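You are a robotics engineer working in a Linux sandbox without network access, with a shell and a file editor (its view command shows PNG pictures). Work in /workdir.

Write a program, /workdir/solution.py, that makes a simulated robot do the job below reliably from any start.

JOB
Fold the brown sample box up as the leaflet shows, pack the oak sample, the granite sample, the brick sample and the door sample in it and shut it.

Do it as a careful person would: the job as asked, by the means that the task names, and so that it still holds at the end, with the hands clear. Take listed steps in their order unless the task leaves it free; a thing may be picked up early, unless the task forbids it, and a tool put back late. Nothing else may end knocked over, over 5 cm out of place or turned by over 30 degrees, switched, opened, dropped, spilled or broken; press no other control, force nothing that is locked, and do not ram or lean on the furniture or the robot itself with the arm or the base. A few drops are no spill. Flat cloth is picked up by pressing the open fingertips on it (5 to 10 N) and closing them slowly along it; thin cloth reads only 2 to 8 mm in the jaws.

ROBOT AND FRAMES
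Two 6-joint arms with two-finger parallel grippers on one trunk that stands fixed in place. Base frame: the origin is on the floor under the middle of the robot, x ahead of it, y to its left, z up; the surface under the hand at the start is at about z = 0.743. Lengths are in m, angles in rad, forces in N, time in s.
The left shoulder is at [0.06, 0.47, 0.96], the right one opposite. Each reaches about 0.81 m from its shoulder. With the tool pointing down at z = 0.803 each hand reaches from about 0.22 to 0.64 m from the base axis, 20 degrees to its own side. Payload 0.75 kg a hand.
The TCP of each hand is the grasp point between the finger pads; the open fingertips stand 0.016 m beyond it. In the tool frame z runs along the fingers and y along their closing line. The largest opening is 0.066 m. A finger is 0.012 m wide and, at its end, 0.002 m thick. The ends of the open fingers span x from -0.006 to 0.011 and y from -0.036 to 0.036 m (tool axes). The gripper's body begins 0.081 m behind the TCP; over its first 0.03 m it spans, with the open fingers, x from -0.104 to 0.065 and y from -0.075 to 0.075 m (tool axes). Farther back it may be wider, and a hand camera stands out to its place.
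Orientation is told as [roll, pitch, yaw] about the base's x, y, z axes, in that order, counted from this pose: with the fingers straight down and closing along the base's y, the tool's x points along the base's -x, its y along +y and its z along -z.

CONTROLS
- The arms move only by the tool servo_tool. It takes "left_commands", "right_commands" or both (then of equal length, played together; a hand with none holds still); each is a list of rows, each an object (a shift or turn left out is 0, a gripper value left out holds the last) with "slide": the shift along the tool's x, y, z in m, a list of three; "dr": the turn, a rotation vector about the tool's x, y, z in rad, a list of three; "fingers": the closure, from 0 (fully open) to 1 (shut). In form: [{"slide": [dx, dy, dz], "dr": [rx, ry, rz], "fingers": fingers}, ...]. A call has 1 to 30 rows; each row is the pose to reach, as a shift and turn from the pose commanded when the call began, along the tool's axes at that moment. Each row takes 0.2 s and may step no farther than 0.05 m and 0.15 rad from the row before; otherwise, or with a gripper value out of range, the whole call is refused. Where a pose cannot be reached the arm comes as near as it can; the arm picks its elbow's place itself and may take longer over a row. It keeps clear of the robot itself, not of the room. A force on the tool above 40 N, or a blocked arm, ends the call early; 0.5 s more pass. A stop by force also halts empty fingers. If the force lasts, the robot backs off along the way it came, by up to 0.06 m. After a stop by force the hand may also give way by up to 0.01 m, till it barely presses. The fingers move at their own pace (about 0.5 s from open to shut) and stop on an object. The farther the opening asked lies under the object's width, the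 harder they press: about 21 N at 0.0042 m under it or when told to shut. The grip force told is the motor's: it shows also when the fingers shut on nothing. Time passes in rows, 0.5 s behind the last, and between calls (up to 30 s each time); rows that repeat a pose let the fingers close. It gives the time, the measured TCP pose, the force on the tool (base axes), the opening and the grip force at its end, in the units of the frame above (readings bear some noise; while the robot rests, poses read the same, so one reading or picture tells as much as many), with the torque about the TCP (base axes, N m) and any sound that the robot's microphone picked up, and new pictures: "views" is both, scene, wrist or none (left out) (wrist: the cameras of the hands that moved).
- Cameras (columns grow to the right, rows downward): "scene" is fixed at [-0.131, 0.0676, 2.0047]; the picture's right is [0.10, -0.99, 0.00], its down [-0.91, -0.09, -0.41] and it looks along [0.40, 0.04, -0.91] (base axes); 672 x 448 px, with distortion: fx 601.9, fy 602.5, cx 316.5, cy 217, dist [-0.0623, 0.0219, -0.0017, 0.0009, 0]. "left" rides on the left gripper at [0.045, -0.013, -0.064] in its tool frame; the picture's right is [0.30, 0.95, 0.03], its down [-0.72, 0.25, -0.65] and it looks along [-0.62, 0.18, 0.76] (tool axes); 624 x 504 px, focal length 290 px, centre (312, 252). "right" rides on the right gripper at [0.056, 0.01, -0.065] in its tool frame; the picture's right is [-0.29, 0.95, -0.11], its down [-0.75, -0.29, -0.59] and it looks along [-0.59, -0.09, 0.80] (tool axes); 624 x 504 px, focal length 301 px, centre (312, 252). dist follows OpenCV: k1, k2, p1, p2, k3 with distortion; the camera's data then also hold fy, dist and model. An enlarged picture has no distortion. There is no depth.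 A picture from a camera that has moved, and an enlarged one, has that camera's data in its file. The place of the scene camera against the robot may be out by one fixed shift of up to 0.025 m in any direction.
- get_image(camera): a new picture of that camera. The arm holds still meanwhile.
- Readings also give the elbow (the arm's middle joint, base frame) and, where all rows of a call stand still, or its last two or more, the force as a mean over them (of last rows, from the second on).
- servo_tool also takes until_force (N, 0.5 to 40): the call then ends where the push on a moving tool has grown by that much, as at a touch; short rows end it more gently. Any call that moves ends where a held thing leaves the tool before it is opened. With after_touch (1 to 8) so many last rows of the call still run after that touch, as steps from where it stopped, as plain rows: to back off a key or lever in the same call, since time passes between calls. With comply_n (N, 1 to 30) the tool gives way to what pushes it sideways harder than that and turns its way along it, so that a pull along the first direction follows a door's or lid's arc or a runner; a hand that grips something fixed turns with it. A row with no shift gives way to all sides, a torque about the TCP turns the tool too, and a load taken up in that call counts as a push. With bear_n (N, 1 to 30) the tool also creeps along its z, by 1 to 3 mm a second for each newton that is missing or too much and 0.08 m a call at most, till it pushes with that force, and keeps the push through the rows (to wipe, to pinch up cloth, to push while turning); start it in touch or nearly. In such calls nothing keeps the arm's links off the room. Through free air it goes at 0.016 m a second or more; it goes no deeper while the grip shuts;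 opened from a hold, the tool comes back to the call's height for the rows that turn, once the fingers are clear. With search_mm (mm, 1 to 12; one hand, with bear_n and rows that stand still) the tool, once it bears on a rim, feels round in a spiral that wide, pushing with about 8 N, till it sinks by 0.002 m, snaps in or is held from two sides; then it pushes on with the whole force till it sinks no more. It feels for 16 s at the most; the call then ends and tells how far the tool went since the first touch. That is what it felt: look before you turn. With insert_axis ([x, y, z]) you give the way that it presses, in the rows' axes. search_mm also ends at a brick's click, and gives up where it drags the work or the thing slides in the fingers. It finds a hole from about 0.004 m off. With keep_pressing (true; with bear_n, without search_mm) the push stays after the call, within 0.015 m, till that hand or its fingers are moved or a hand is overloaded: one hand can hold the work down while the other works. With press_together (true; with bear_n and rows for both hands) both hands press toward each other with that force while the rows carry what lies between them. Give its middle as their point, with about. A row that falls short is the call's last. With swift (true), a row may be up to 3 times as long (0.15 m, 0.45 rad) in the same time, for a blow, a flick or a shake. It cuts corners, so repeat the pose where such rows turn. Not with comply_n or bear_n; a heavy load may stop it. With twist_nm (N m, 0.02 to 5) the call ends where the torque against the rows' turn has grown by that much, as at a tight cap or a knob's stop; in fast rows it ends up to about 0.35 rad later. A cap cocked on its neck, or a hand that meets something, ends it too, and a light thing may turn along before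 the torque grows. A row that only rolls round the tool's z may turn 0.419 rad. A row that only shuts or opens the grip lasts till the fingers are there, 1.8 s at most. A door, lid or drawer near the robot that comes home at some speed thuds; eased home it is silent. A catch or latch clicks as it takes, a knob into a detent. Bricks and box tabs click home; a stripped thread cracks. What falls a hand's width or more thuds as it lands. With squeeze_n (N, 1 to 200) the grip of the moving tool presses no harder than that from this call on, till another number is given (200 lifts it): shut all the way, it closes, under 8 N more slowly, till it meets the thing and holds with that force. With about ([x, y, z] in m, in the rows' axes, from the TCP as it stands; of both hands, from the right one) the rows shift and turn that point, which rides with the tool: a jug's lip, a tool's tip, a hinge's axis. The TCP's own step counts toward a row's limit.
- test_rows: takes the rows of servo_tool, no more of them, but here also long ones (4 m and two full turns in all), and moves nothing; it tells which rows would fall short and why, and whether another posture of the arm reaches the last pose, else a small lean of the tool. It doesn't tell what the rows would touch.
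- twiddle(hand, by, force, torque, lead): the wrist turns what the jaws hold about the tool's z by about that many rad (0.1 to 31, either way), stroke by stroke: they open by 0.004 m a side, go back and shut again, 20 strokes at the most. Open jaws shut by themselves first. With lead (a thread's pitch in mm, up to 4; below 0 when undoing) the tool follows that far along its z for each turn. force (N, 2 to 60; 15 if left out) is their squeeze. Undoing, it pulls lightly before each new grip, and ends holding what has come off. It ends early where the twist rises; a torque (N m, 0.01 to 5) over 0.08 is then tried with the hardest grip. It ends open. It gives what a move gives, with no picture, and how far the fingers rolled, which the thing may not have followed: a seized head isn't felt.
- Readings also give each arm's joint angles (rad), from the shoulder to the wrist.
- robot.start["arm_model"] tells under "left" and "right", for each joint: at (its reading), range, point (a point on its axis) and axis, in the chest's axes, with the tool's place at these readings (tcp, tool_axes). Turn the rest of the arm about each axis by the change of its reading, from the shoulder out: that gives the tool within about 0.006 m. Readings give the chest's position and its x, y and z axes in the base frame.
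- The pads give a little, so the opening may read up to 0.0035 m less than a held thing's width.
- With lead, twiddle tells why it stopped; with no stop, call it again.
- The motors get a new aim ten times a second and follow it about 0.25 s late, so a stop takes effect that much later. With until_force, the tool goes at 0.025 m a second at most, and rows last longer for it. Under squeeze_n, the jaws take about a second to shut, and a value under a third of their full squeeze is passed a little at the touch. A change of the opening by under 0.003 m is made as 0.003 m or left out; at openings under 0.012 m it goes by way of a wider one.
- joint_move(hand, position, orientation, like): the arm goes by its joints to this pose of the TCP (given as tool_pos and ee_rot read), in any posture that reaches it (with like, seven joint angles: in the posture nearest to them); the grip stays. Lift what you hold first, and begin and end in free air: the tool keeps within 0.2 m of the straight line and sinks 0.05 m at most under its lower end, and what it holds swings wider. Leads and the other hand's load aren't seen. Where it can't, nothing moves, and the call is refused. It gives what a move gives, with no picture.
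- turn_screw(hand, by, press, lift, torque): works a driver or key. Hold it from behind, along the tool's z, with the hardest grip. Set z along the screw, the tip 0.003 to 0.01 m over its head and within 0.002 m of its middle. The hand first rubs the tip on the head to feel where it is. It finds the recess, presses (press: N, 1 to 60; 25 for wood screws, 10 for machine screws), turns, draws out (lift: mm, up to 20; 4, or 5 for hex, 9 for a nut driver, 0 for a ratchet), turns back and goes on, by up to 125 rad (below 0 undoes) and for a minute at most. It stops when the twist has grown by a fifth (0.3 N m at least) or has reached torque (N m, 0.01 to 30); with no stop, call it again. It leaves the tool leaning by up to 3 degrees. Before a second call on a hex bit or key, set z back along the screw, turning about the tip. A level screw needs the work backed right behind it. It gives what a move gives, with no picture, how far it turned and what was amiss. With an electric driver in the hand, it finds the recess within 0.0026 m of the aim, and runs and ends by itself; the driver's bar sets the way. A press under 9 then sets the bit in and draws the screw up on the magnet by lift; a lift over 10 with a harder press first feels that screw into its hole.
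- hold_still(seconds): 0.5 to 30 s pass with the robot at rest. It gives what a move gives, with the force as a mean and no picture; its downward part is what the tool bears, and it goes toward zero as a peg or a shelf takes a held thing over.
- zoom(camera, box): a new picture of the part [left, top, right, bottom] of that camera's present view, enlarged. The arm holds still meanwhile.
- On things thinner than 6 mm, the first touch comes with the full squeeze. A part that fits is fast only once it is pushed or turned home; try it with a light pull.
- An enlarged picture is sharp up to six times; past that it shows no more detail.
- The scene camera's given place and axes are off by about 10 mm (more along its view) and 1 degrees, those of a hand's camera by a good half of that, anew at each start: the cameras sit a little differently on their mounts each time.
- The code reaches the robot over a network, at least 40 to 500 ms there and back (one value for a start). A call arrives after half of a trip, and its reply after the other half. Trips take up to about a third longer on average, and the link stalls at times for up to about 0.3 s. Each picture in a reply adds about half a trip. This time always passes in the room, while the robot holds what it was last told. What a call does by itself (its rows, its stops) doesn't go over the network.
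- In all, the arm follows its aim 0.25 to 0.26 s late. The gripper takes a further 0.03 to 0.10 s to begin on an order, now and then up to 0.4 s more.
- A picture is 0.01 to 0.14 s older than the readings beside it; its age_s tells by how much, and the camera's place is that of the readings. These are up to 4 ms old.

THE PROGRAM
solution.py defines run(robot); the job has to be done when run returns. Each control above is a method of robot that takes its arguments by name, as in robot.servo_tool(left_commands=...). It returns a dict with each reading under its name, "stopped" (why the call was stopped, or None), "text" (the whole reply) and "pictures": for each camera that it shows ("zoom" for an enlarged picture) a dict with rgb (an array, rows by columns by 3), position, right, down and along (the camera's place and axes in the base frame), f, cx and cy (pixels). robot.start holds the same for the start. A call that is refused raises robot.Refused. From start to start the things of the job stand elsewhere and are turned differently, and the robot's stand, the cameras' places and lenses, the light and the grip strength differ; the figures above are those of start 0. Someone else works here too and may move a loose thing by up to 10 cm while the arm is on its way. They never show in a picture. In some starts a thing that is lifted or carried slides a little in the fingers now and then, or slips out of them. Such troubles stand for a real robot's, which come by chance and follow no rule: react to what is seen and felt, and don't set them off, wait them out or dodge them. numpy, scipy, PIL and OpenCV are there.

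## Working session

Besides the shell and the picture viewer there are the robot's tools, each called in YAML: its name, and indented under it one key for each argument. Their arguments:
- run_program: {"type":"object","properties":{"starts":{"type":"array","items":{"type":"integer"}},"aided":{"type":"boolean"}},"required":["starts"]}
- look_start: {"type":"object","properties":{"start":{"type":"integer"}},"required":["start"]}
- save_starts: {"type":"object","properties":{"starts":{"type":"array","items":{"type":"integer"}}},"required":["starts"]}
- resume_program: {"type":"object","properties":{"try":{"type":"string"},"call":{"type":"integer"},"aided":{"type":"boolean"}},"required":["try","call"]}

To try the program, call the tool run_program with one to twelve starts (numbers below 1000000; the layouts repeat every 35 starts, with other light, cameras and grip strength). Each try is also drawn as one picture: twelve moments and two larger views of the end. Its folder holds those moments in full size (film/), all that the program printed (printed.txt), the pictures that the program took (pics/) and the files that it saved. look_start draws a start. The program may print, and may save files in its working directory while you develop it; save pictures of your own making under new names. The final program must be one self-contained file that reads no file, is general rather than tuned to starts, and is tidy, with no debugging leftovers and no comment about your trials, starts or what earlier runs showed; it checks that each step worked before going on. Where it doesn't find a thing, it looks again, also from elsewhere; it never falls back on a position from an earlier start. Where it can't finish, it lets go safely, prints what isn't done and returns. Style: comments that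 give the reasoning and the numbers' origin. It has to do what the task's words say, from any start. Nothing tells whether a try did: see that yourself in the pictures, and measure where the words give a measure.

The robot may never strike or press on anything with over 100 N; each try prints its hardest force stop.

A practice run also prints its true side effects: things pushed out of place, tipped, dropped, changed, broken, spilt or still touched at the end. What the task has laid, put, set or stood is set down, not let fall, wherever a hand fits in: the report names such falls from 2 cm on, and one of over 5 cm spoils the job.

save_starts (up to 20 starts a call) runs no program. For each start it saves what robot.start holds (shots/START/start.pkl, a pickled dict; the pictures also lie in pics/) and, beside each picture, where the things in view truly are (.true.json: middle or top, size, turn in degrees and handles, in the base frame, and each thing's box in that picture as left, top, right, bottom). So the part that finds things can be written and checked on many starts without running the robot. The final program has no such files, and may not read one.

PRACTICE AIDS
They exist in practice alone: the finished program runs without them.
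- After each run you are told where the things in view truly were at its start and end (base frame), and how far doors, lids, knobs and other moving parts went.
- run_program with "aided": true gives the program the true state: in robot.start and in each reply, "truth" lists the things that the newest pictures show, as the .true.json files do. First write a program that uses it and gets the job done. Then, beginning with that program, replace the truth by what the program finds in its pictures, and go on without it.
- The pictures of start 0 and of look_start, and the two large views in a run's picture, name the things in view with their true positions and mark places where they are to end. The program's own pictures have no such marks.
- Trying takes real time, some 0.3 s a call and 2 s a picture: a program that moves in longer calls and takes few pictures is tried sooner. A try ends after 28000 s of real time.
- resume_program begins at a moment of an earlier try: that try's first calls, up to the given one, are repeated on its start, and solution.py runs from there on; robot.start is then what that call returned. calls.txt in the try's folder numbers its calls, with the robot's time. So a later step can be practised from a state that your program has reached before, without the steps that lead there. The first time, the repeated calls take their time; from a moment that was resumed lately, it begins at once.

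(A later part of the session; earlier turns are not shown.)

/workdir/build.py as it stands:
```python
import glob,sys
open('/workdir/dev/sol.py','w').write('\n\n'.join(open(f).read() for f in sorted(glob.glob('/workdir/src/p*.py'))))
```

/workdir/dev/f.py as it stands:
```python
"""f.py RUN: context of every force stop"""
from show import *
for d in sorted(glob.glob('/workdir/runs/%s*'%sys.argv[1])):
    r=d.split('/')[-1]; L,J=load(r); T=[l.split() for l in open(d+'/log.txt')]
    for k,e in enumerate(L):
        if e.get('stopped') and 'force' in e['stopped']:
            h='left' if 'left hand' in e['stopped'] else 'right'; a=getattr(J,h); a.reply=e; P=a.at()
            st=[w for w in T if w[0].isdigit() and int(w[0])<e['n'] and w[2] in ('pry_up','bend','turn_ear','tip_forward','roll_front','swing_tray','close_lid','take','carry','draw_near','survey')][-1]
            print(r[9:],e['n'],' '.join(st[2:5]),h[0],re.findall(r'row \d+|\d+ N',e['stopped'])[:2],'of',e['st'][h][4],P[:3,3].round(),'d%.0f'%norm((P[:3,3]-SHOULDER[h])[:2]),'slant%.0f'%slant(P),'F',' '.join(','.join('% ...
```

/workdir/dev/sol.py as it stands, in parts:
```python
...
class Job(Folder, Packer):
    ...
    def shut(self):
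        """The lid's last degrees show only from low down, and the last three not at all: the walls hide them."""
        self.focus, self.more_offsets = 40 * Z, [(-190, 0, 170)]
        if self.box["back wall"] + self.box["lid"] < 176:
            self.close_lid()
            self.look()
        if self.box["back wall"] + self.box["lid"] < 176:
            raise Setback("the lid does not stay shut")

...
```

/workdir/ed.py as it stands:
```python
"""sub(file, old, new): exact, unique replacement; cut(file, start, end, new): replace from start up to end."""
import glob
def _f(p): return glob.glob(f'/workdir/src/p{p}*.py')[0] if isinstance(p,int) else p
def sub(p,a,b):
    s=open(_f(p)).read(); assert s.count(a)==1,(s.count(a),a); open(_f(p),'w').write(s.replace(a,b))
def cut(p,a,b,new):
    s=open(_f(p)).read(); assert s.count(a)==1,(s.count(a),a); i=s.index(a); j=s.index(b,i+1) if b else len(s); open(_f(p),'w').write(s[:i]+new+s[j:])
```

View /workdir/tmp/o.png

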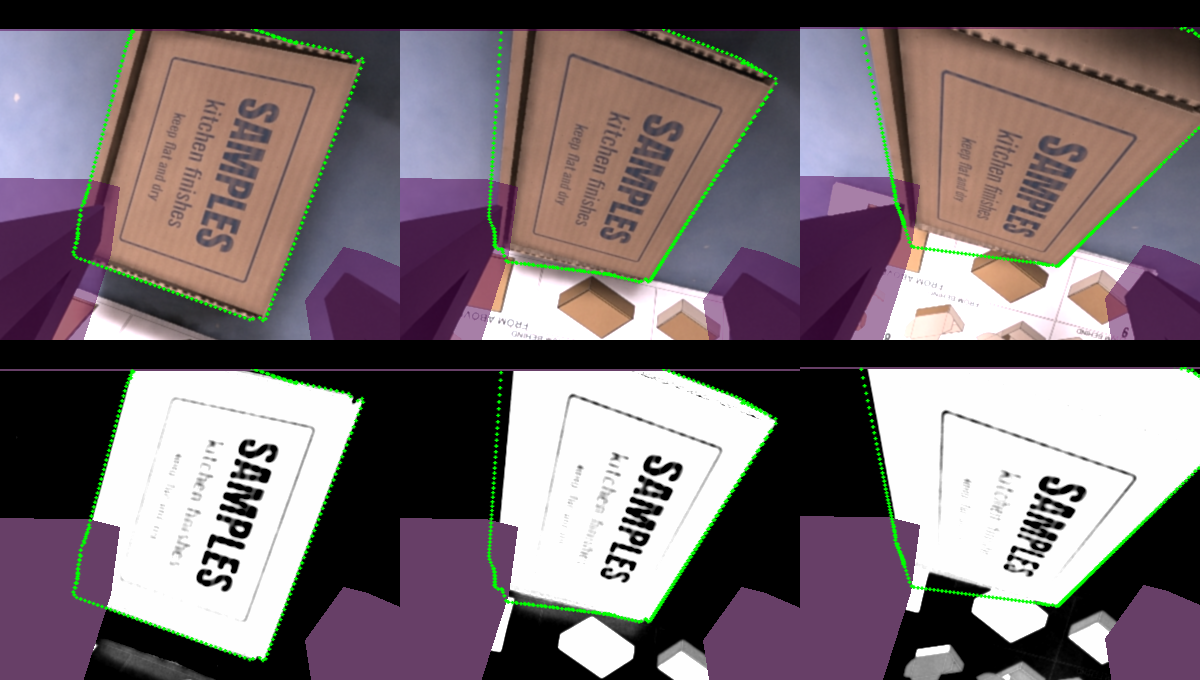

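```bash
cd /workdir && cat > tmp/e.py <<'E'
from ed import *
sub(9,'''        """The lid's last degrees show only from low down, and the last three not at all: the walls hide them."""
        self.focus, self.more_offsets = 40 * Z, [(-190, 0, 170)]''','''        """The lid's last degrees show only from low behind, and the last three not at all: the walls hide them."""
        self.focus, self.more_offsets = 40 * Z, [(0, 190, 170)]''')
E
PYTHONPATH=. python3 tmp/e.py; ./py dev/f.py 077 | cut -c1-200 | head -60; sed -n '11,/def turn_ear/p' src/p8_folding.py
```

```text
12 654 bend near wing l ['row 20', '40 N'] of 30 [300. 350. 749.] d268 slant0 F 2,-1,-0 2,-0,-2 0,0,-3 1,-0,-2 -3,1,7
13 576 bend far wing l ['row 16', '40 N'] of 17 [364. 440. 782.] d305 slant44 F 1,-0,1 4,-1,-2 4,0,-2 2,-0,0 -0,1,-3
14 189 pry_up near side l ['row 1', '40 N'] of 1 [387. 318. 767.] d361 slant40 F -9,5,30 -7,6,26 -9,6,24 -6,6,23 3,-1,4
15 215 pry_up near side l ['row 1', '40 N'] of 1 [348. 235. 752.] d372 slant23 F -6,6,28 -6,7,28 -6,4,28 -7,6,28 0,-1,4
17 137 pry_up far side l ['row 1', '40 N'] of 1 [448. 240. 756.] d451 slant19 F 6,-3,25 3,-3,26 5,-3,24 4,-3,26 1,-1,3
5 274 bend near side l ['row 8', '40 N'] of 30 [284. 255. 748.] d310 slant0 F 1,-1,1 -1,0,1 -1,0,6
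class Folder(Bench):
    """The ways of folding.  The box weighs next to nothing, so in each the table takes the counter force."""

    def lean_share(self, style):
        """Which fingertip bears the hand: 1 for the outer one alone, -1 for the inner one."""
        axes, force = self.left.at()[:3, :3], self.left.reading("ft_force")
        torque = 1e3 * self.left.reading("torque") - np.cross(TIP_BEYOND_TCP * axes[:, 2], force)
        return torque @ np.cross(style.flip * axes[:, 1], Z) / max(force[2], 12) / (self.left.opening() / 2)

    def pry_up(self, name):
        """Start a flap that lies flat.  One fingertip stands behind its crease, the other on the table at its
        edge; they squeeze, and as the hand leans over the crease, friction takes the edge along."""
        arm, width, press = self.left, PANELS[name].width, 22
        wide = min(WIDEST, width + 14)
        tilt = -np.degrees(CARD / wide) - 1

        def way(box, style, tilt, opening, grip=None, press=press):
            foot = (width + 4.5 - wide - max(tilt, 0) / 15, CARD / 2)
            return Way(across(box.crease(name), style, foot, 90 + tilt, -opening / 2), grip, press)

        def plan(box, style):
            ways = [way(box, style, t, wide) for t in (tilt, 15, 30, 45)]
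            return [Way(raised(ways[0].pose, 25), wide)] + ways

        style = self.approach(plan, LEANS[:5])
        at = partial(way, self.box, style)
        arm.squeeze = 15
        arm.move(raised(at(tilt, wide).pose, 10), pace=6)
        arm.settle()
        arm.bear([at(tilt, wide, press=3)], -99, 10, pace=4)
        # The outer fingertip lands first.  Lean back till the inner one bears most: then both are down.  It must
        # bear 25 N, or its friction (0.6) cannot hold the squeeze.
        for _ in range(10):
            arm.bear([at(tilt, wide)], 26, 28, pace=4, planted=True)
            share = self.lean_share(style)
            if share > -0.35:
                tilt += 0.8 + 0.6 * min(share, 1)
            elif arm.reading("ft_force")[2] > 23:
                break
        arm.bear([at(tilt, wide - d, width - 3) for d in (1, 3, 4.5, 4.5, 4.5)], 26, 28, per_call=5, planted=True)
        held = arm.opening()
        self.expect({name: 18})
        for tilt in np.r_[tilt + np.arange(1.5, 12, 2), np.linspace(tilt + 15, 44, 7)]:
            arm.bear([at(tilt, held)], *((25, 27) if tilt < 15 else (21, 23)), planted=True)
            if arm.opening() < width - 2:  # A fingertip has slipped.
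                break
        if arm.reading("grasp_force") > 4:
            self.let_creep()
        # The flap is eased back before it is let go, or it would kick the box away.
        arm.follow(sweep(lambda tilt, press: at(tilt, held, None, press), [(tilt, press - 3), (tilt / 2, 6)], 6),
                   planted=True)
        arm.follow([Way(raised(arm.aim(), 3), WIDEST)] * 3 + [Way(raised(arm.aim(), 30))], pace=8)

    def bend(self, name, top):
        """Pull a started flap upright between the closing fingers, and bend it over to the angle top."""
        arm, width = self.left, PANELS[name].width

        def stages(box, style):
            crease, start = box.crease(name), min(box[name], 90)
            depth = min(16, width * sin(start) - 3)
            radius = width - depth

            def wedge(angle, spare):
                # The outer finger lies against the flap's edge, the inner one's tip on its face.  Friction keeps
                # the edge from sliding, so the hand has to rise with it.
                opening = CARD + depth / np.tan(np.radians(angle))
                tip = polar(width, angle, CARD / 2) - (0, depth)
                return Way(across(crease, style, tip, 90, min(opening, WIDEST - spare) / 2), spare and opening + spare)

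            def over(angle, direction, opening, grip, press):
                return Way(across(crease, style, polar(radius, angle, CARD / 2), direction, opening / 2), grip, press)

            # Leaning past 147 degrees, the hand would touch the table.  To go farther it opens and stands up
            # again, and its upper fingertip alone presses the flap down.
            spare, rest = 12 if start < 60 else 28, KEEPS * top + 4
            firm = (top, top, CARD, 0, 4) if top <= 147 else (141, 141, CARD, 0, 4)
            onward = [[firm, (rest, rest, CARD, 0, 0)]] if top <= 147 else [
                [firm, (145, 120, 20, 20, 7), (150, 100, 26, 26, 8), (top, 92, 26, 26, 8)],
                [(top, 92, 26, 26, 8), (140, 100, 26, 26, 5), (120, 110, 20, 20, 2), (rest, rest, 20, 20, 0)]]
            return ([Way(raised(wedge(start, spare).pose, 25), wedge(start, spare).width)],
                    sweep(wedge, [(start, spare)] + [(start, 0)] * 2, 3) + sweep(wedge, [(start, 0), (90, 0)], 20),
                    sweep(over, [(90, 90, CARD, 0, 0), firm]), *(sweep(over, keys) for keys in onward))

        style = self.approach(joined(stages), LEANS)
        _, upright, *onward, back = stages(self.box, style)
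        arm.settle()
        self.expect({name: KEEPS * top})
        arm.squeeze = 22  # Squeezed harder, the flap would be driven into the table like a strut.
        arm.follow(upright, pace=6)
        self.pinch(thickest=8)
        # A side's ears will catch on the flat walls beside them, and stay bent back by some 9 degrees.
        self.box = self.box.folded({ear: -9 for ear in CREASES if PANELS[ear].parent == name})
        for ways in onward:
            arm.follow(ways)
            self.let_creep()
        arm.follow(back)
        arm.let_go(34, 35)

    def turn_ear(self, name, top):
```

```bash
cd /workdir && python3 build.py && Q=1 ./py dev/dry.py 077_start14 2>&1 | tail -3 | cut -c1-300
```

```text
077_start14 
```

run_program:
  starts: [35,36,37,38,39,40,41,42,43,49,50,51]
  aided: true

```text
start 35: the program ran to its end; ended at 2637 s after 1043 calls; force stops 2, the hardest at 47 N; side effects: none; picture: runs/078_start35/film.png
truly, at the start (base frame, m): brown sample box middle [0.335, 0.189, 0.745], turned 25.0 degrees; oak sample middle [0.542, -0.071, 0.755], turned 105.0 degrees; brown sample box inside top [0.335, 0.191, 0.746], turned 25.0 degrees; granite sample middle [0.396, -0.039, 0.754], turned -169.0 degrees; brick sample middle [0.283, -0.191, 0.753], turned 15.0 degrees; door sample middle [0.421, -0.134, 0.753], turned 32.0 degrees; brown sample box right side middle [0.448, 0.242, 0.745], turned to 0.0 degrees (shut 90.0, open 0.0); brown sample box front wall middle [0.382, 0.09, 0.745], turned to -0.0 degrees (shut 90.0, open 0.0); brown sample box back wall middle [0.289, 0.288, 0.745], turned to -0.0 degrees (shut 90.0, open 0.0); brown sample box wall top middle [0.395, 0.062, 0.745], turned to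 -0.0 degrees (shut 90.0, open 0.0); brown sample box right front ear middle [0.493, 0.144, 0.745], turned to -0.0 degrees (shut 90.0, open 0.0); brown sample box left side middle [0.223, 0.137, 0.745], turned to 0.0 degrees (shut 90.0, open 0.0); brown sample box right back ear middle [0.402, 0.339, 0.745], turned to 0.0 degrees (shut 90.0, open 0.0); brown sample box inner wall middle [0.407, 0.035, 0.745], turned to -0.0 degrees (shut 90.0, open 0.0); brown sample box left front ear middle [0.268, 0.039, 0.745], turned to -0.0 degrees (shut 90.0, open 0.0); brown sample box left back ear middle [0.177, 0.234, 0.745], turned to 0.0 degrees (shut 90.0, open 0.0)
truly, at the end (base frame, m): brown sample box back wall middle [0.354, 0.344, 0.772], turned to 87.9 degrees (shut 90.0, open 0.0); brown sample box lid middle [0.375, 0.271, 0.797], turned to 94.3 degrees (shut 90.0, open 0.0); brown sample box left lid wing middle [0.288, 0.244, 0.775], turned to 92.1 degrees (shut 90.0, open 0.0); brown sample box left side middle [0.284, 0.238, 0.772], turned to 89.7 degrees (shut 90.0, open 0.0); brown sample box right lid wing middle [0.462, 0.293, 0.775], turned to 94.8 degrees (shut 90.0, open 0.0); brown sample box right side middle [0.47, 0.29, 0.772], turned to 89.7 degrees (shut 90.0, open 0.0); brown sample box wall top middle [0.398, 0.189, 0.8], turned to 82.1 degrees (shut 90.0, open 0.0); brown sample box lid flap middle [0.396, 0.197, 0.771], turned to 85.6 degrees (shut 90.0, open 0.0); brown sample box inner wall middle [0.397, 0.192, 0.773], turned to 97.1 degrees (shut 90.0, open 0.0); brown sample box front wall middle [0.399, 0.185, 0.772], turned to 89.5 degrees (shut 90.0, open 0.0); leaflet middle [0.64, 0.374, 0.876], turned -74.0 degrees; air scrubber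 switch middle [0.489, -0.359, 0.615], turned to -0.0 degrees (shut 0.0, open 50.0)
truly, parts that move: brown sample box right side turns from 90 (shut) to 0 (open) degrees: 0 at the start, 0 to 145.8 on the way, 89.7 at the end; brown sample box front wall turns from 90 (shut) to 0 (open) degrees: -0 at the start, -0.2 to 91 on the way, 89.5 at the end; brown sample box back wall turns from 90 (shut) to 0 (open) degrees: -0 at the start, -2 to 90.5 on the way, 87.9 at the end; brown sample box wall top turns from 90 (shut) to 0 (open) degrees: -0 at the start, -0.1 to 97.4 on the way, 82.1 at the end; brown sample box right front ear turns from 90 (shut) to 0 (open) degrees: -0 at the start, -22.2 to 140.9 on the way, 89.6 at the end; brown sample box left side turns from 90 (shut) to 0 (open) degrees: 0 at the start, 0 to 145 on the way, 89.7 at the end; brown sample box right back ear turns from 90 (shut) to 0 (open) degrees: 0 at the start, -22.4 to 148.5 on the way, 89.9 at the end; brown sample box inner wall turns from 90 (shut) to 0 (open) degrees: -0 at the start, -0.3 to 110.6 on the way, 97.1 at the end

start 36: the program ran to its end; ended at 2570 s after 1104 calls; force stops 0; side effects: none; picture: runs/078_start36/film.png
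truly, at the start (base frame, m): brown sample box middle [0.473, 0.166, 0.732], turned -17.0 degrees; oak sample middle [0.427, -0.122, 0.741], turned 47.0 degrees; brown sample box inside top [0.473, 0.167, 0.734], turned -17.0 degrees; granite sample middle [0.522, -0.228, 0.741], turned -84.0 degrees; brick sample middle [0.351, -0.209, 0.74], turned -66.0 degrees; door sample middle [0.569, -0.08, 0.739], turned 177.0 degrees; brown sample box left front ear middle [0.323, 0.098, 0.732], turned to -0.0 degrees (shut 90.0, open 0.0); brown sample box front wall middle [0.441, 0.061, 0.732], turned to -0.0 degrees (shut 90.0, open 0.0); brown sample box wall top middle [0.433, 0.031, 0.732], turned to -0.0 degrees (shut 90.0, open 0.0); brown sample box inner wall middle [0.424, 0.002, 0.732], turned to -0.0 degrees (shut 90.0, open 0.0); brown sample box left side middle [0.354, 0.201, 0.732], turned to 0.0 degrees (shut 90.0, open 0.0); brown sample box right front ear middle [0.561, 0.027, 0.732], turned to -0.0 degrees (shut 90.0, open 0.0); brown sample box left back ear middle [0.385, 0.304, 0.732], turned to 0.0 degrees (shut 90.0, open 0.0); brown sample box back wall middle [0.504, 0.27, 0.732], turned to -0.0 degrees (shut 90.0, open 0.0); brown sample box right side middle [0.592, 0.13, 0.732], turned to 0.0 degrees (shut 90.0, open 0.0); brown sample box right back ear middle [0.623, 0.233, 0.732], turned to 0.0 degrees (shut 90.0, open 0.0)
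truly, at the end (base frame, m): brown sample box left lid wing middle [0.375, 0.275, 0.763], turned to 93.1 degrees (shut 90.0, open 0.0); brown sample box left side middle [0.368, 0.272, 0.76], turned to 89.7 degrees (shut 90.0, open 0.0); brown sample box back wall middle [0.483, 0.326, 0.76], turned to 87.9 degrees (shut 90.0, open 0.0); brown sample box lid middle [0.463, 0.253, 0.784], turned to 94.5 degrees (shut 90.0, open 0.0); brown sample box wall top middle [0.44, 0.17, 0.788], turned to 83.1 degrees (shut 90.0, open 0.0); brown sample box inner wall middle [0.441, 0.174, 0.761], turned to 96.1 degrees (shut 90.0, open 0.0); brown sample box front wall middle [0.439, 0.167, 0.76], turned to 89.5 degrees (shut 90.0, open 0.0); brown sample box right lid wing middle [0.548, 0.226, 0.763], turned to 98.7 degrees (shut 90.0, open 0.0); air scrubber switch middle [0.364, -0.451, 0.603], turned to -0.0 degrees (shut 0.0, open 50.0); brown sample box right side middle [0.554, 0.22, 0.76], turned to 89.7 degrees (shut 90.0, open 0.0)
truly, parts that move: brown sample box left front ear turns from 90 (shut) to 0 (open) degrees: -0 at the start, -16.6 to 141.2 on the way, 89.6 at the end; brown sample box front wall turns from 90 (shut) to 0 (open) degrees: -0 at the start, -0.4 to 90.7 on the way, 89.5 at the end; brown sample box wall top turns from 90 (shut) to 0 (open) degrees: -0 at the start, -0 to 97.4 on the way, 83.1 at the end; brown sample box inner wall turns from 90 (shut) to 0 (open) degrees: -0 at the start, -0 to 110.1 on the way, 96.1 at the end; brown sample box left side turns from 90 (shut) to 0 (open) degrees: 0 at the start, 0 to 143.7 on the way, 89.7 at the end; brown sample box right front ear turns from 90 (shut) to 0 (open) degrees: -0 at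 the start, -21.6 to 139.6 on the way, 89.6 at the end; brown sample box left back ear turns from 90 (shut) to 0 (open) degrees: 0 at the start, -16.9 to 148.7 on the way, 89.5 at the end; brown sample box back wall turns from 90 (shut) to 0 (open) degrees: -0 at the start, -2 to 90.5 on the way, 87.9 at the end

start 37: the program ran to its end; ended at 2312 s after 929 calls; force stops 0; side effects: none; picture: runs/078_start37/film.png
truly, at the start (base frame, m): brown sample box middle [0.338, 0.257, 0.751], turned 30.0 degrees; oak sample middle [0.3, -0.161, 0.76], turned -106.0 degrees; brown sample box inside top [0.337, 0.259, 0.753], turned 30.0 degrees; granite sample middle [0.318, -0.041, 0.759], turned 62.0 degrees; brick sample middle [0.44, -0.078, 0.76], turned -179.0 degrees; door sample middle [0.558, -0.108, 0.759], turned -2.0 degrees; brown sample box left front ear middle [0.284, 0.102, 0.751], turned to -0.0 degrees (shut 90.0, open 0.0); brown sample box front wall middle [0.392, 0.162, 0.751], turned to -0.0 degrees (shut 90.0, open 0.0); brown sample box wall top middle [0.407, 0.136, 0.751], turned to -0.0 degrees (shut 90.0, open 0.0); brown sample box left side middle [0.23, 0.195, 0.751], turned to 0.0 degrees (shut 90.0, open 0.0); brown sample box inner wall middle [0.423, 0.109, 0.751], turned to -0.0 degrees (shut 90.0, open 0.0); brown sample box right side middle [0.446, 0.319, 0.751], turned to -0.0 degrees (shut 90.0, open 0.0); brown sample box back wall middle [0.283, 0.352, 0.751], turned to -0.0 degrees (shut 90.0, open 0.0); brown sample box right front ear middle [0.499, 0.225, 0.751], turned to -0.0 degrees (shut 90.0, open 0.0); brown sample box left back ear middle [0.177, 0.289, 0.751], turned to 0.0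 degrees (shut 90.0, open 0.0); brown sample box right back ear middle [0.392, 0.412, 0.751], turned to 0.0 degrees (shut 90.0, open 0.0)
truly, at the end (base frame, m): brown sample box back wall middle [0.344, 0.32, 0.779], turned to 87.8 degrees (shut 90.0, open 0.0); brown sample box lid middle [0.363, 0.246, 0.803], turned to 94.4 degrees (shut 90.0, open 0.0); brown sample box left lid wing middle [0.276, 0.222, 0.782], turned to 94.1 degrees (shut 90.0, open 0.0); brown sample box left side middle [0.271, 0.216, 0.779], turned to 89.7 degrees (shut 90.0, open 0.0); brown sample box right lid wing middle [0.45, 0.266, 0.782], turned to 97.4 degrees (shut 90.0, open 0.0); brown sample box right side middle [0.459, 0.264, 0.779], turned to 89.7 degrees (shut 90.0, open 0.0); brown sample box wall top middle [0.384, 0.164, 0.806], turned to 85.8 degrees (shut 90.0, open 0.0); brown sample box lid flap middle [0.382, 0.172, 0.777], turned to 85.4 degrees (shut 90.0, open 0.0); brown sample box inner wall middle [0.383, 0.167, 0.78], turned to 93.4 degrees (shut 90.0, open 0.0); brown sample box front wall middle [0.385, 0.16, 0.779], turned to 89.5 degrees (shut 90.0, open 0.0); air scrubber switch middle [0.419, -0.38, 0.622], turned to -0.0 degrees (shut 0.0, open 50.0)
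truly, parts that move: brown sample box left front ear turns from 90 (shut) to 0 (open) degrees: -0 at the start, -22.2 to 139.9 on the way, 89.6 at the end; brown sample box front wall turns from 90 (shut) to 0 (open) degrees: -0 at the start, -0.2 to 90.6 on the way, 89.5 at the end; brown sample box wall top turns from 90 (shut) to 0 (open) degrees: -0 at the start, -0 to 97.3 on the way, 85.8 at the end; brown sample box left side turns from 90 (shut) to 0 (open) degrees: 0 at the start, 0 to 145.8 on the way, 89.7 at the end; brown sample box inner wall turns from 90 (shut) to 0 (open) degrees: -0 at the start, -0.1 to 108 on the way, 93.4 at the end; brown sample box right side turns from 90 (shut) to 0 (open) degrees: -0 at the start, -0 to 146.1 on the way, 89.7 at the end; brown sample box back wall turns from 90 (shut) to 0 (open) degrees: -0 at the start, -1.9 to 90.6 on the way, 87.8 at the end; brown sample box right front ear turns from 90 (shut) to 0 (open) degrees: -0 at the start, -23.1 to 140.7 on the way, 89.6 at the end

start 38: the program ran to its end; ended at 2392 s after 871 calls; force stops 0; side effects: none; picture: runs/078_start38/film.png
truly, at the start (base frame, m): brown sample box middle [0.36, 0.282, 0.749], turned -15.0 degrees; oak sample middle [0.392, -0.166, 0.758], turned -6.0 degrees; brown sample box inside top [0.361, 0.283, 0.75], turned -15.0 degrees; granite sample middle [0.323, -0.034, 0.758], turned 160.0 degrees; brick sample middle [0.256, -0.119, 0.757], turned -26.0 degrees; door sample middle [0.495, 0.021, 0.756], turned -18.0 degrees; brown sample box right side middle [0.48, 0.25, 0.749], turned to 0.0 degrees (shut 90.0, open 0.0); brown sample box right front ear middle [0.453, 0.146, 0.749],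 turned to -0.0 degrees (shut 90.0, open 0.0); brown sample box right back ear middle [0.508, 0.354, 0.749], turned to 0.0 degrees (shut 90.0, open 0.0); brown sample box front wall middle [0.333, 0.176, 0.749], turned to -0.0 degrees (shut 90.0, open 0.0); brown sample box back wall middle [0.388, 0.387, 0.749], turned to -0.0 degrees (shut 90.0, open 0.0); brown sample box wall top middle [0.325, 0.146, 0.749], turned to -0.0 degrees (shut 90.0, open 0.0); leaflet middle [0.671, 0.286, 0.88], turned -99.0 degrees; brown sample box inner wall middle [0.317, 0.117, 0.749], turned to -0.0 degrees (shut 90.0, open 0.0); brown sample box left side middle [0.24, 0.313, 0.749], turned to 0.0 degrees (shut 90.0, open 0.0); brown sample box left front ear middle [0.213, 0.209, 0.749], turned to -0.0 degrees (shut 90.0, open 0.0)
truly, at the end (base frame, m): brown sample box middle [0.367, 0.24, 0.749], turned 17.0 degrees; brown sample box back wall middle [0.344, 0.32, 0.777], turned to 87.9 degrees (shut 90.0, open 0.0); brown sample box lid middle [0.365, 0.247, 0.801], turned to 94.5 degrees (shut 90.0, open 0.0); brown sample box right lid wing middle [0.454, 0.271, 0.779], turned to 91.5 degrees (shut 90.0, open 0.0); brown sample box right side middle [0.46, 0.268, 0.777], turned to 89.7 degrees (shut 90.0, open 0.0); brown sample box wall top middle [0.389, 0.165, 0.804], turned to 82.1 degrees (shut 90.0, open 0.0); brown sample box inner wall middle [0.388, 0.169, 0.778], turned to 97.1 degrees (shut 90.0, open 0.0); air scrubber switch middle [0.439, -0.345, 0.62], turned to -0.0 degrees (shut 0.0, open 50.0); leaflet middle [0.671, 0.286, 0.88], turned -99.0 degrees
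truly, parts that move: brown sample box right side turns from 90 (shut) to 0 (open) degrees: 0 at the start, 0 to 147 on the way, 89.7 at the end; brown sample box right front ear turns from 90 (shut) to 0 (open) degrees: -0 at the start, -25.6 to 140.9 on the way, 89.6 at the end; brown sample box right back ear turns from 90 (shut) to 0 (open) degrees: 0 at the start, -25.9 to 148.7 on the way, 89.5 at the end; brown sample box front wall turns from 90 (shut) to 0 (open) degrees: -0 at the start, -0 to 91.4 on the way, 89.5 at the end; brown sample box back wall turns from 90 (shut) to 0 (open) degrees: -0 at the start, -2 to 90.7 on the way, 87.9 at the end; brown sample box wall top turns from 90 (shut) to 0 (open) degrees: -0 at the start, -0 to 97.1 on the way, 82.1 at the end; brown sample box inner wall turns from 90 (shut) to 0 (open) degrees: -0 at the start, -0 to 109.2 on the way, 97.1 at the end; brown sample box left side turns from 90 (shut) to 0 (open) degrees: 0 at the start, 0 to 145 on the way, 89.7 at the end

start 39: the program ran to its end; ended at 2075 s after 833 calls; force stops 0; side effects: none; picture: runs/078_start39/film.png
truly, at the start (base frame, m): brown sample box middle [0.412, 0.201, 0.74], turned -10.0 degrees; oak sample middle [0.541, -0.179, 0.75], turned -23.0 degrees; brown sample box inside top [0.412, 0.203, 0.742], turned -10.0 degrees; granite sample middle [0.547, -0.038, 0.748], turned 138.0 degrees; brick sample middle [0.334, -0.068, 0.749], turned -56.0 degrees; door sample middle [0.338, -0.218, 0.748], turned -74.0 degrees; brown sample box front wall middle [0.393, 0.093, 0.74], turned to -0.0 degrees (shut 90.0, open 0.0); brown sample box wall top middle [0.387, 0.063, 0.74], turned to -0.0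 degrees (shut 90.0, open 0.0); brown sample box left front ear middle [0.271, 0.117, 0.74], turned to -0.0 degrees (shut 90.0, open 0.0); brown sample box inner wall middle [0.382, 0.033, 0.74], turned to -0.0 degrees (shut 90.0, open 0.0); brown sample box left side middle [0.29, 0.223, 0.74], turned to 0.0 degrees (shut 90.0, open 0.0); brown sample box right front ear middle [0.515, 0.073, 0.74], turned to -0.0 degrees (shut 90.0, open 0.0); brown sample box right side middle [0.534, 0.179, 0.74], turned to 0.0 degrees (shut 90.0, open 0.0); brown sample box back wall middle [0.431, 0.309, 0.74], turned to -0.0 degrees (shut 90.0, open 0.0); brown sample box left back ear middle [0.309, 0.329, 0.74], turned to 0.0 degrees (shut 90.0, open 0.0); brown sample box right back ear middle [0.553, 0.285, 0.74], turned to 0.0 degrees (shut 90.0, open 0.0)
truly, at the end (base frame, m): brown sample box middle [0.498, 0.128, 0.74], turned 4.0 degrees; oak sample middle [0.541, -0.179, 0.75], turned -23.0 degrees; brown sample box inside top [0.498, 0.129, 0.742], turned 4.0 degrees; granite sample middle [0.547, -0.038, 0.748], turned 138.0 degrees; brick sample middle [0.334, -0.068, 0.749], turned -56.0 degrees; door sample middle [0.338, -0.218, 0.748], turned -74.0 degrees; brown sample box wall top middle [0.504, 0.049, 0.796], turned to 82.0 degrees (shut 90.0, open 0.0); brown sample box inner wall middle [0.504, 0.053, 0.769], turned to 97.2 degrees (shut 90.0, open 0.0); brown sample box front wall middle [0.504, 0.046, 0.768], turned to 89.5 degrees (shut 90.0, open 0.0); brown sample box right side middle [0.595, 0.134, 0.768], turned to 88.8 degrees (shut 90.0, open 0.0); brown sample box left side middle [0.402, 0.121, 0.768], turned to 89.3 degrees (shut 90.0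, open 0.0); brown sample box right back ear middle [0.56, 0.212, 0.768], turned to 86.9 degrees (shut 90.0, open 0.0); brown sample box left back ear middle [0.426, 0.202, 0.768], turned to 86.8 degrees (shut 90.0, open 0.0); brown sample box back wall middle [0.491, 0.232, 0.756], turned to 34.7 degrees (shut 90.0, open 0.0); brown sample box lid middle [0.485, 0.318, 0.814], turned to -1.2 degrees (shut 90.0, open 0.0); brown sample box right lid wing middle [0.575, 0.315, 0.833], turned to 97.8 degrees (shut 90.0, open 0.0)
truly, parts that move: brown sample box front wall turns from 90 (shut) to 0 (open) degrees: -0 at the start, -0.5 to 90.6 on the way, 89.5 at the end; brown sample box wall top turns from 90 (shut) to 0 (open) degrees: -0 at the start, -0 to 97.7 on the way, 82 at the end; brown sample box left front ear turns from 90 (shut) to 0 (open) degrees: -0 at the start, -20.1 to 141.7 on the way, 89.6 at the end; brown sample box inner wall turns from 90 (shut) to 0 (open) degrees: -0 at the start, -0 to 108.8 on the way, 97.2 at the end; brown sample box left side turns from 90 (shut) to 0 (open) degrees: 0 at the start, 0 to 145 on the way, 89.3 at the end; brown sample box right front ear turns from 90 (shut) to 0 (open) degrees: -0 at the start, -22.4 to 139.7 on the way, 89.6 at the end; brown sample box right side turns from 90 (shut) to 0 (open) degrees: 0 at the start, 0 to 145.9 on the way, 88.8 at the end; brown sample box back wall turns from 90 (shut) to 0 (open) degrees: -0 at the start, -1.9 to 90.2 on the way, 34.7 at the end

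start 40: the program ran to its end; ended at 947 s after 407 calls; force stops 1, the hardest at 40 N; side effects: none; picture: runs/078_start40/film.png
truly, at the start (base frame, m): brown sample box middle [0.272, 0.373, 0.741], turned 15.0 degrees; oak sample middle [0.224, 0.11, 0.751], turned -34.0 degrees; brown sample box inside top [0.271, 0.374, 0.743], turned 15.0 degrees; granite sample middle [0.481, 0.004, 0.749], turned -130.0 degrees; brick sample middle [0.347, 0.022, 0.75], turned 6.0 degrees; door sample middle [0.418, 0.178, 0.749], turned -130.0 degrees; brown sample box inner wall middle [0.316, 0.208, 0.741], turned to -0.0 degrees (shut 90.0, open 0.0); brown sample box right side middle [0.392, 0.405, 0.741], turned to 0.0 degrees (shut 90.0, open 0.0); brown sample box wall top middle [0.308, 0.237, 0.741], turned to -0.0 degrees (shut 90.0, open 0.0); brown sample box right back ear middle [0.364, 0.509, 0.741], turned to 0.0 degrees (shut 90.0, open 0.0); brown sample box front wall middle [0.3, 0.267, 0.741], turned to -0.0 degrees (shut 90.0, open 0.0); brown sample box back wall middle [0.244, 0.478, 0.741], turned to -0.0 degrees (shut 90.0, open 0.0); brown sample box right front ear middle [0.42, 0.301, 0.741], turned to -0.0 degrees (shut 90.0, open 0.0); leaflet middle [0.599, 0.392, 0.872], turned -74.0 degrees; brown sample box right lid wing middle [0.325, 0.611, 0.741], turned to 0.0 degrees (shut 90.0, open 0.0); brown sample box lid middle [0.217, 0.578, 0.741], turned to 0.0 degrees (shut 90.0, open 0.0)
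truly, at the end (base frame, m): brown sample box middle [0.366, 0.301, 0.741], turned 17.0 degrees; oak sample middle [0.224, 0.11, 0.751], turned -34.0 degrees; brown sample box inside top [0.366, 0.303, 0.743], turned 17.0 degrees; granite sample middle [0.481, 0.004, 0.749], turned -130.0 degrees; brick sample middle [0.347, 0.022, 0.75], turned 6.0 degrees; door sample middle [0.575, 0.245, 0.749], turned -73.0 degrees; brown sample box right front ear middle [0.456, 0.243, 0.77], turned to 82.5 degrees (shut 90.0, open 0.0); brown sample box right side middle [0.46, 0.33, 0.769], turned to 86.7 degrees (shut 90.0, open 0.0); brown sample box left front ear middle [0.324, 0.203, 0.77], turned to 83.5 degrees (shut 90.0, open 0.0); brown sample box right back ear middle [0.434, 0.434, 0.768], turned to -11.3 degrees (shut 90.0, open 0.0); brown sample box front wall middle [0.398, 0.197, 0.741], turned to 0.0 degrees (shut 90.0, open 0.0); brown sample box wall top middle [0.408, 0.167, 0.741], turned to -0.0 degrees (shut 90.0, open 0.0); brown sample box left side middle [0.272, 0.272, 0.769], turned to 86.7 degrees (shut 90.0, open 0.0); brown sample box inner wall middle [0.416, 0.138, 0.741], turned to 0.0 degrees (shut 90.0, open 0.0); brown sample box back wall middle [0.334, 0.405, 0.741], turned to -0.0 degrees (shut 90.0, open 0.0); leaflet middle [0.641, 0.436, 0.872], turned -73.0 degrees
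truly, parts that move: brown sample box inner wall turns from 90 (shut) to 0 (open) degrees: -0 at the start, -0 to 0.1 on the way, 0 at the end; brown sample box right side turns from 90 (shut) to 0 (open) degrees: 0 at the start, 0 to 146.8 on the way, 86.7 at the end; brown sample box wall top turns from 90 (shut) to 0 (open) degrees: -0 at the start, -0 to -0 on the way, -0 at the end; brown sample box right back ear turns from 90 (shut) to 0 (open) degrees: 0 at the start, -25.3 to 0 on the way, -11.3 at the end; brown sample box front wall turns from 90 (shut) to 0 (open) degrees: -0 at the start, -0.1 to 0.9 on the way, 0 at the end; brown sample box back wall turns from 90 (shut) to 0 (open) degrees: -0 at the start, -1.3 to 0.2 on the way, -0 at the end; brown sample box right front ear turns from 90 (shut) to 0 (open) degrees: -0 at the start, -25 to 139 on the way, 82.5 at the end; brown sample box right lid wing turns from 90 (shut) to 0 (open) degrees: 0 at the start, 0 to 0.5 on the way, 0.5 at the end

start 41: the program ran to its end; ended at 2395 s after 995 calls; force stops 3, the hardest at 43 N; side effects: none; picture: runs/078_start41/film.png
truly, at the start (base frame, m): brown sample box middle [0.388, 0.204, 0.75], turned 12.0 degrees; oak sample middle [0.331, -0.03, 0.759], turned 3.0 degrees; brown sample box inside top [0.387, 0.206, 0.751], turned 12.0 degrees; granite sample middle [0.53, -0.139, 0.758], turned 94.0 degrees; brick sample middle [0.373, -0.168, 0.758], turned -6.0 degrees; door sample middle [0.46, -0.071, 0.758], turned -29.0 degrees; brown sample box left front ear middle [0.29, 0.073, 0.75], turned to -0.0 degrees (shut 90.0, open 0.0); brown sample box left side middle [0.266, 0.178, 0.75], turned to 0.0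 degrees (shut 90.0, open 0.0); brown sample box front wall middle [0.411, 0.098, 0.75], turned to -0.0 degrees (shut 90.0, open 0.0); brown sample box wall top middle [0.418, 0.068, 0.75], turned to -0.0 degrees (shut 90.0, open 0.0); brown sample box inner wall middle [0.424, 0.038, 0.75], turned to -0.0 degrees (shut 90.0, open 0.0); brown sample box left back ear middle [0.243, 0.283, 0.75], turned to 0.0 degrees (shut 90.0, open 0.0); brown sample box back wall middle [0.364, 0.311, 0.75], turned to -0.0 degrees (shut 90.0, open 0.0); brown sample box right front ear middle [0.532, 0.126, 0.75], turned to -0.0 degrees (shut 90.0, open 0.0); brown sample box right side middle [0.509, 0.231, 0.75], turned to 0.0 degrees (shut 90.0, open 0.0); brown sample box right back ear middle [0.485, 0.336, 0.75], turned to 0.0 degrees (shut 90.0, open 0.0)
truly, at the end (base frame, m): brown sample box back wall middle [0.357, 0.341, 0.777], turned to 87.9 degrees (shut 90.0, open 0.0); brown sample box lid middle [0.377, 0.268, 0.802], turned to 94.5 degrees (shut 90.0, open 0.0); brown sample box left lid wing middle [0.291, 0.242, 0.78], turned to 95.9 degrees (shut 90.0, open 0.0); brown sample box left side middle [0.286, 0.236, 0.777], turned to 89.7 degrees (shut 90.0, open 0.0); brown sample box right lid wing middle [0.464, 0.29, 0.78], turned to 97.7 degrees (shut 90.0, open 0.0); brown sample box right side middle [0.472, 0.287, 0.777], turned to 89.7 degrees (shut 90.0, open 0.0); brown sample box wall top middle [0.4, 0.186, 0.805], turned to 85.0 degrees (shut 90.0, open 0.0); brown sample box inner wall middle [0.399, 0.19, 0.778], turned to 94.2 degrees (shut 90.0, open 0.0); brown sample box front wall middle [0.401, 0.183, 0.777], turned to 89.5 degrees (shut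 90.0, open 0.0); air scrubber switch middle [0.482, -0.373, 0.621], turned to -0.0 degrees (shut 0.0, open 50.0)
truly, parts that move: brown sample box left front ear turns from 90 (shut) to 0 (open) degrees: -0 at the start, -19.1 to 139.5 on the way, 89.6 at the end; brown sample box left side turns from 90 (shut) to 0 (open) degrees: 0 at the start, 0 to 144.6 on the way, 89.7 at the end; brown sample box front wall turns from 90 (shut) to 0 (open) degrees: -0 at the start, -0 to 91.4 on the way, 89.5 at the end; brown sample box wall top turns from 90 (shut) to 0 (open) degrees: -0 at the start, -0 to 97.6 on the way, 85 at the end; brown sample box inner wall turns from 90 (shut) to 0 (open) degrees: -0 at the start, -0 to 108.2 on the way, 94.2 at the end; brown sample box left back ear turns from 90 (shut) to 0 (open) degrees: 0 at the start, -19.4 to 148.9 on the way, 89.5 at the end; brown sample box back wall turns from 90 (shut) to 0 (open) degrees: -0 at the start, -2.4 to 90 on the way, 87.9 at the end; brown sample box right front ear turns from 90 (shut) to 0 (open) degrees: -0 at the start, -23.7 to 140.7 on the way, 89.6 at the end

start 42: the program ran to its end; ended at 3158 s after 1172 calls; force stops 1, the hardest at 40 N; side effects: none; picture: runs/078_start42/film.png
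truly, at the start (base frame, m): brown sample box middle [0.438, 0.31, 0.739], turned 7.0 degrees; oak sample middle [0.417, -0.06, 0.748], turned -166.0 degrees; brown sample box inside top [0.438, 0.312, 0.74], turned 7.0 degrees; granite sample middle [0.258, -0.12, 0.748], turned -95.0 degrees; brick sample middle [0.321, -0.036, 0.747], turned 161.0 degrees; door sample middle [0.562, -0.124, 0.747], turned 103.0 degrees; brown sample box left front ear middle [0.33, 0.187, 0.739], turned to -0.0 degrees (shut 90.0, open 0.0); brown sample box left side middle [0.315, 0.294, 0.739], turned to 0.0 degrees (shut 90.0, open 0.0); brown sample box front wall middle [0.453, 0.202, 0.739], turned to -0.0 degrees (shut 90.0, open 0.0); brown sample box wall top middle [0.457, 0.171, 0.739], turned to -0.0 degrees (shut 90.0, open 0.0); brown sample box inner wall middle [0.461, 0.141, 0.739], turned to -0.0 degrees (shut 90.0, open 0.0); brown sample box left back ear middle [0.302, 0.401, 0.739], turned to 0.0 degrees (shut 90.0, open 0.0); brown sample box back wall middle [0.424, 0.419, 0.739], turned to -0.0 degrees (shut 90.0, open 0.0); brown sample box right front ear middle [0.575, 0.22, 0.739], turned to -0.0 degrees (shut 90.0, open 0.0); brown sample box right side middle [0.562, 0.326, 0.739], turned to 0.0 degrees (shut 90.0, open 0.0); brown sample box right back ear middle [0.547, 0.433, 0.739], turned to 0.0 degrees (shut 90.0, open 0.0)
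truly, at the end (base frame, m): brown sample box middle [0.402, 0.284, 0.739], turned 13.0 degrees; oak sample middle [0.357, 0.31, 0.751], turned -167.0 degrees; brown sample box inside top [0.401, 0.286, 0.74], turned 13.0 degrees; granite sample middle [0.433, 0.323, 0.751], turned -166.0 degrees; brick sample middle [0.443, 0.269, 0.75], turned 14.0 degrees; door sample middle [0.374, 0.249, 0.75], turned -166.0 degrees; brown sample box right lid wing middle [0.441, 0.499, 0.809], turned to 99.9 degrees (shut 90.0, open 0.0); brown sample box lid middle [0.354, 0.483, 0.788], turned to -2.8 degrees (shut 90.0, open 0.0); brown sample box right back ear middle [0.449, 0.377, 0.767], turned to 88.0 degrees (shut 90.0, open 0.0); brown sample box back wall middle [0.377, 0.388, 0.75], turned to 23.4 degrees (shut 90.0, open 0.0); brown sample box lid flap middle [0.337, 0.553, 0.838], turned to 67.0 degrees (shut 90.0, open 0.0); brown sample box left lid wing middle [0.269, 0.458, 0.809], turned to 97.9 degrees (shut 90.0, open 0.0); brown sample box left back ear middle [0.319, 0.346, 0.766], turned to 88.2 degrees (shut 90.0, open 0.0); brown sample box right side middle [0.496, 0.307, 0.767], turned to 88.9 degrees (shut 90.0, open 0.0); brown sample box left side middle [0.308, 0.262, 0.767], turned to 91.1 degrees (shut 90.0, open 0.0); brown sample box wall top middle [0.42, 0.208, 0.794], turned to 83.6 degrees (shut 90.0, open 0.0)
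truly, parts that move: brown sample box left front ear turns from 90 (shut) to 0 (open) degrees: -0 at the start, -22.8 to 140.4 on the way, 89.6 at the end; brown sample box left side turns from 90 (shut) to 0 (open) degrees: 0 at the start, 0 to 146 on the way, 91.1 at the end; brown sample box front wall turns from 90 (shut) to 0 (open) degrees: -0 at the start, -0.3 to 90.5 on the way, 89.5 at the end; brown sample box wall top turns from 90 (shut) to 0 (open) degrees: -0 at the start, -0 to 97.7 on the way, 83.6 at the end; brown sample box inner wall turns from 90 (shut) to 0 (open) degrees: -0 at the start, -0 to 110.2 on the way, 95.6 at the end; brown sample box left back ear turns from 90 (shut) to 0 (open) degrees: 0 at the start, -23.1 to 148.1 on the way, 88.2 at the end; brown sample box back wall turns from 90 (shut) to 0 (open) degrees: -0 at the start, -2 to 90.6 on the way, 23.4 at the end; brown sample box right front ear turns from 90 (shut) to 0 (open) degrees: -0 at the start, -20.7 to 140.6 on the way, 89.6 at the end

start 43: the program ran to its end; ended at 2578 s after 945 calls; force stops 0; side effects: none; picture: runs/078_start43/film.png
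truly, at the start (base frame, m): brown sample box middle [0.358, 0.203, 0.739], turned -26.0 degrees; oak sample middle [0.433, -0.176, 0.748], turned 143.0 degrees; brown sample box inside top [0.359, 0.205, 0.74], turned -26.0 degrees; granite sample middle [0.426, -0.064, 0.747], turned 55.0 degrees; brick sample middle [0.549, -0.153, 0.747], turned -112.0 degrees; door sample middle [0.259, -0.125, 0.747], turned 76.0 degrees; brown sample box front wall middle [0.309, 0.106, 0.739], turned to -0.0 degrees (shut 90.0, open 0.0); brown sample box wall top middle [0.295, 0.078, 0.739], turned to -0.0 degrees (shut 90.0, open 0.0); brown sample box inner wall middle [0.282, 0.051, 0.739], turned to -0.0 degrees (shut 90.0, open 0.0); brown sample box left front ear middle [0.199, 0.162, 0.739], turned to -0.0 degrees (shut 90.0, open 0.0); brown sample box left side middle [0.247, 0.259, 0.739], turned to 0.0 degrees (shut 90.0, open 0.0); brown sample box right front ear middle [0.421, 0.052, 0.739], turned to -0.0 degrees (shut 90.0, open 0.0); brown sample box right side middle [0.469, 0.148, 0.739], turned to 0.0 degrees (shut 90.0, open 0.0); brown sample box back wall middle [0.407, 0.301, 0.739], turned to -0.0 degrees (shut 90.0, open 0.0); brown sample box left back ear middle [0.295, 0.355, 0.739], turned to 0.0 degrees (shut 90.0, open 0.0); brown sample box right back ear middle [0.517, 0.244, 0.739], turned to 0.0 degrees (shut 90.0, open 0.0)
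truly, at the end (base frame, m): brown sample box back wall middle [0.376, 0.355, 0.766], turned to 87.8 degrees (shut 90.0, open 0.0); brown sample box lid middle [0.396, 0.282, 0.791], turned to 94.3 degrees (shut 90.0, open 0.0); brown sample box left lid wing middle [0.308, 0.255, 0.77], turned to 91.0 degrees (shut 90.0, open 0.0); brown sample box left side middle [0.305, 0.249, 0.766], turned to 89.7 degrees (shut 90.0, open 0.0); brown sample box right lid wing middle [0.483, 0.303, 0.77], turned to 96.3 degrees (shut 90.0, open 0.0); brown sample box right side middle [0.491, 0.3, 0.766], turned to 89.7 degrees (shut 90.0, open 0.0); brown sample box wall top middle [0.419, 0.199, 0.794], turned to 83.9 degrees (shut 90.0, open 0.0); brown sample box lid flap middle [0.416, 0.207, 0.765], turned to 85.5 degrees (shut 90.0, open 0.0); brown sample box inner wall middle [0.418, 0.203, 0.767], turned to 95.4 degrees (shut 90.0, open 0.0); brown sample box front wall middle [0.42, 0.196, 0.766], turned to 89.5 degrees (shut 90.0, open 0.0); air scrubber switch middle [0.356, -0.385, 0.61], turned to -0.0 degrees (shut 0.0, open 50.0)
truly, parts that move: brown sample box front wall turns from 90 (shut) to 0 (open) degrees: -0 at the start, -0.7 to 90.6 on the way, 89.5 at the end; brown sample box wall top turns from 90 (shut) to 0 (open) degrees: -0 at the start, -0 to 97.6 on the way, 83.9 at the end; brown sample box inner wall turns from 90 (shut) to 0 (open) degrees: -0 at the start, -0 to 108.3 on the way, 95.4 at the end; brown sample box left front ear turns from 90 (shut) to 0 (open) degrees: -0 at the start, -24.5 to 141.5 on the way, 89.6 at the end; brown sample box left side turns from 90 (shut) to 0 (open) degrees: 0 at the start, 0 to 146.6 on the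 way, 89.7 at the end; brown sample box right front ear turns from 90 (shut) to 0 (open) degrees: -0 at the start, -19.2 to 141.7 on the way, 89.6 at the end; brown sample box right side turns from 90 (shut) to 0 (open) degrees: 0 at the start, 0 to 144.7 on the way, 89.7 at the end; brown sample box back wall turns from 90 (shut) to 0 (open) degrees: -0 at the start, -2 to 90.5 on the way, 87.8 at the end

start 49: the program ran to its end; ended at 3007 s after 1204 calls; force stops 0; side effects: none; picture: runs/078_start49/film.png
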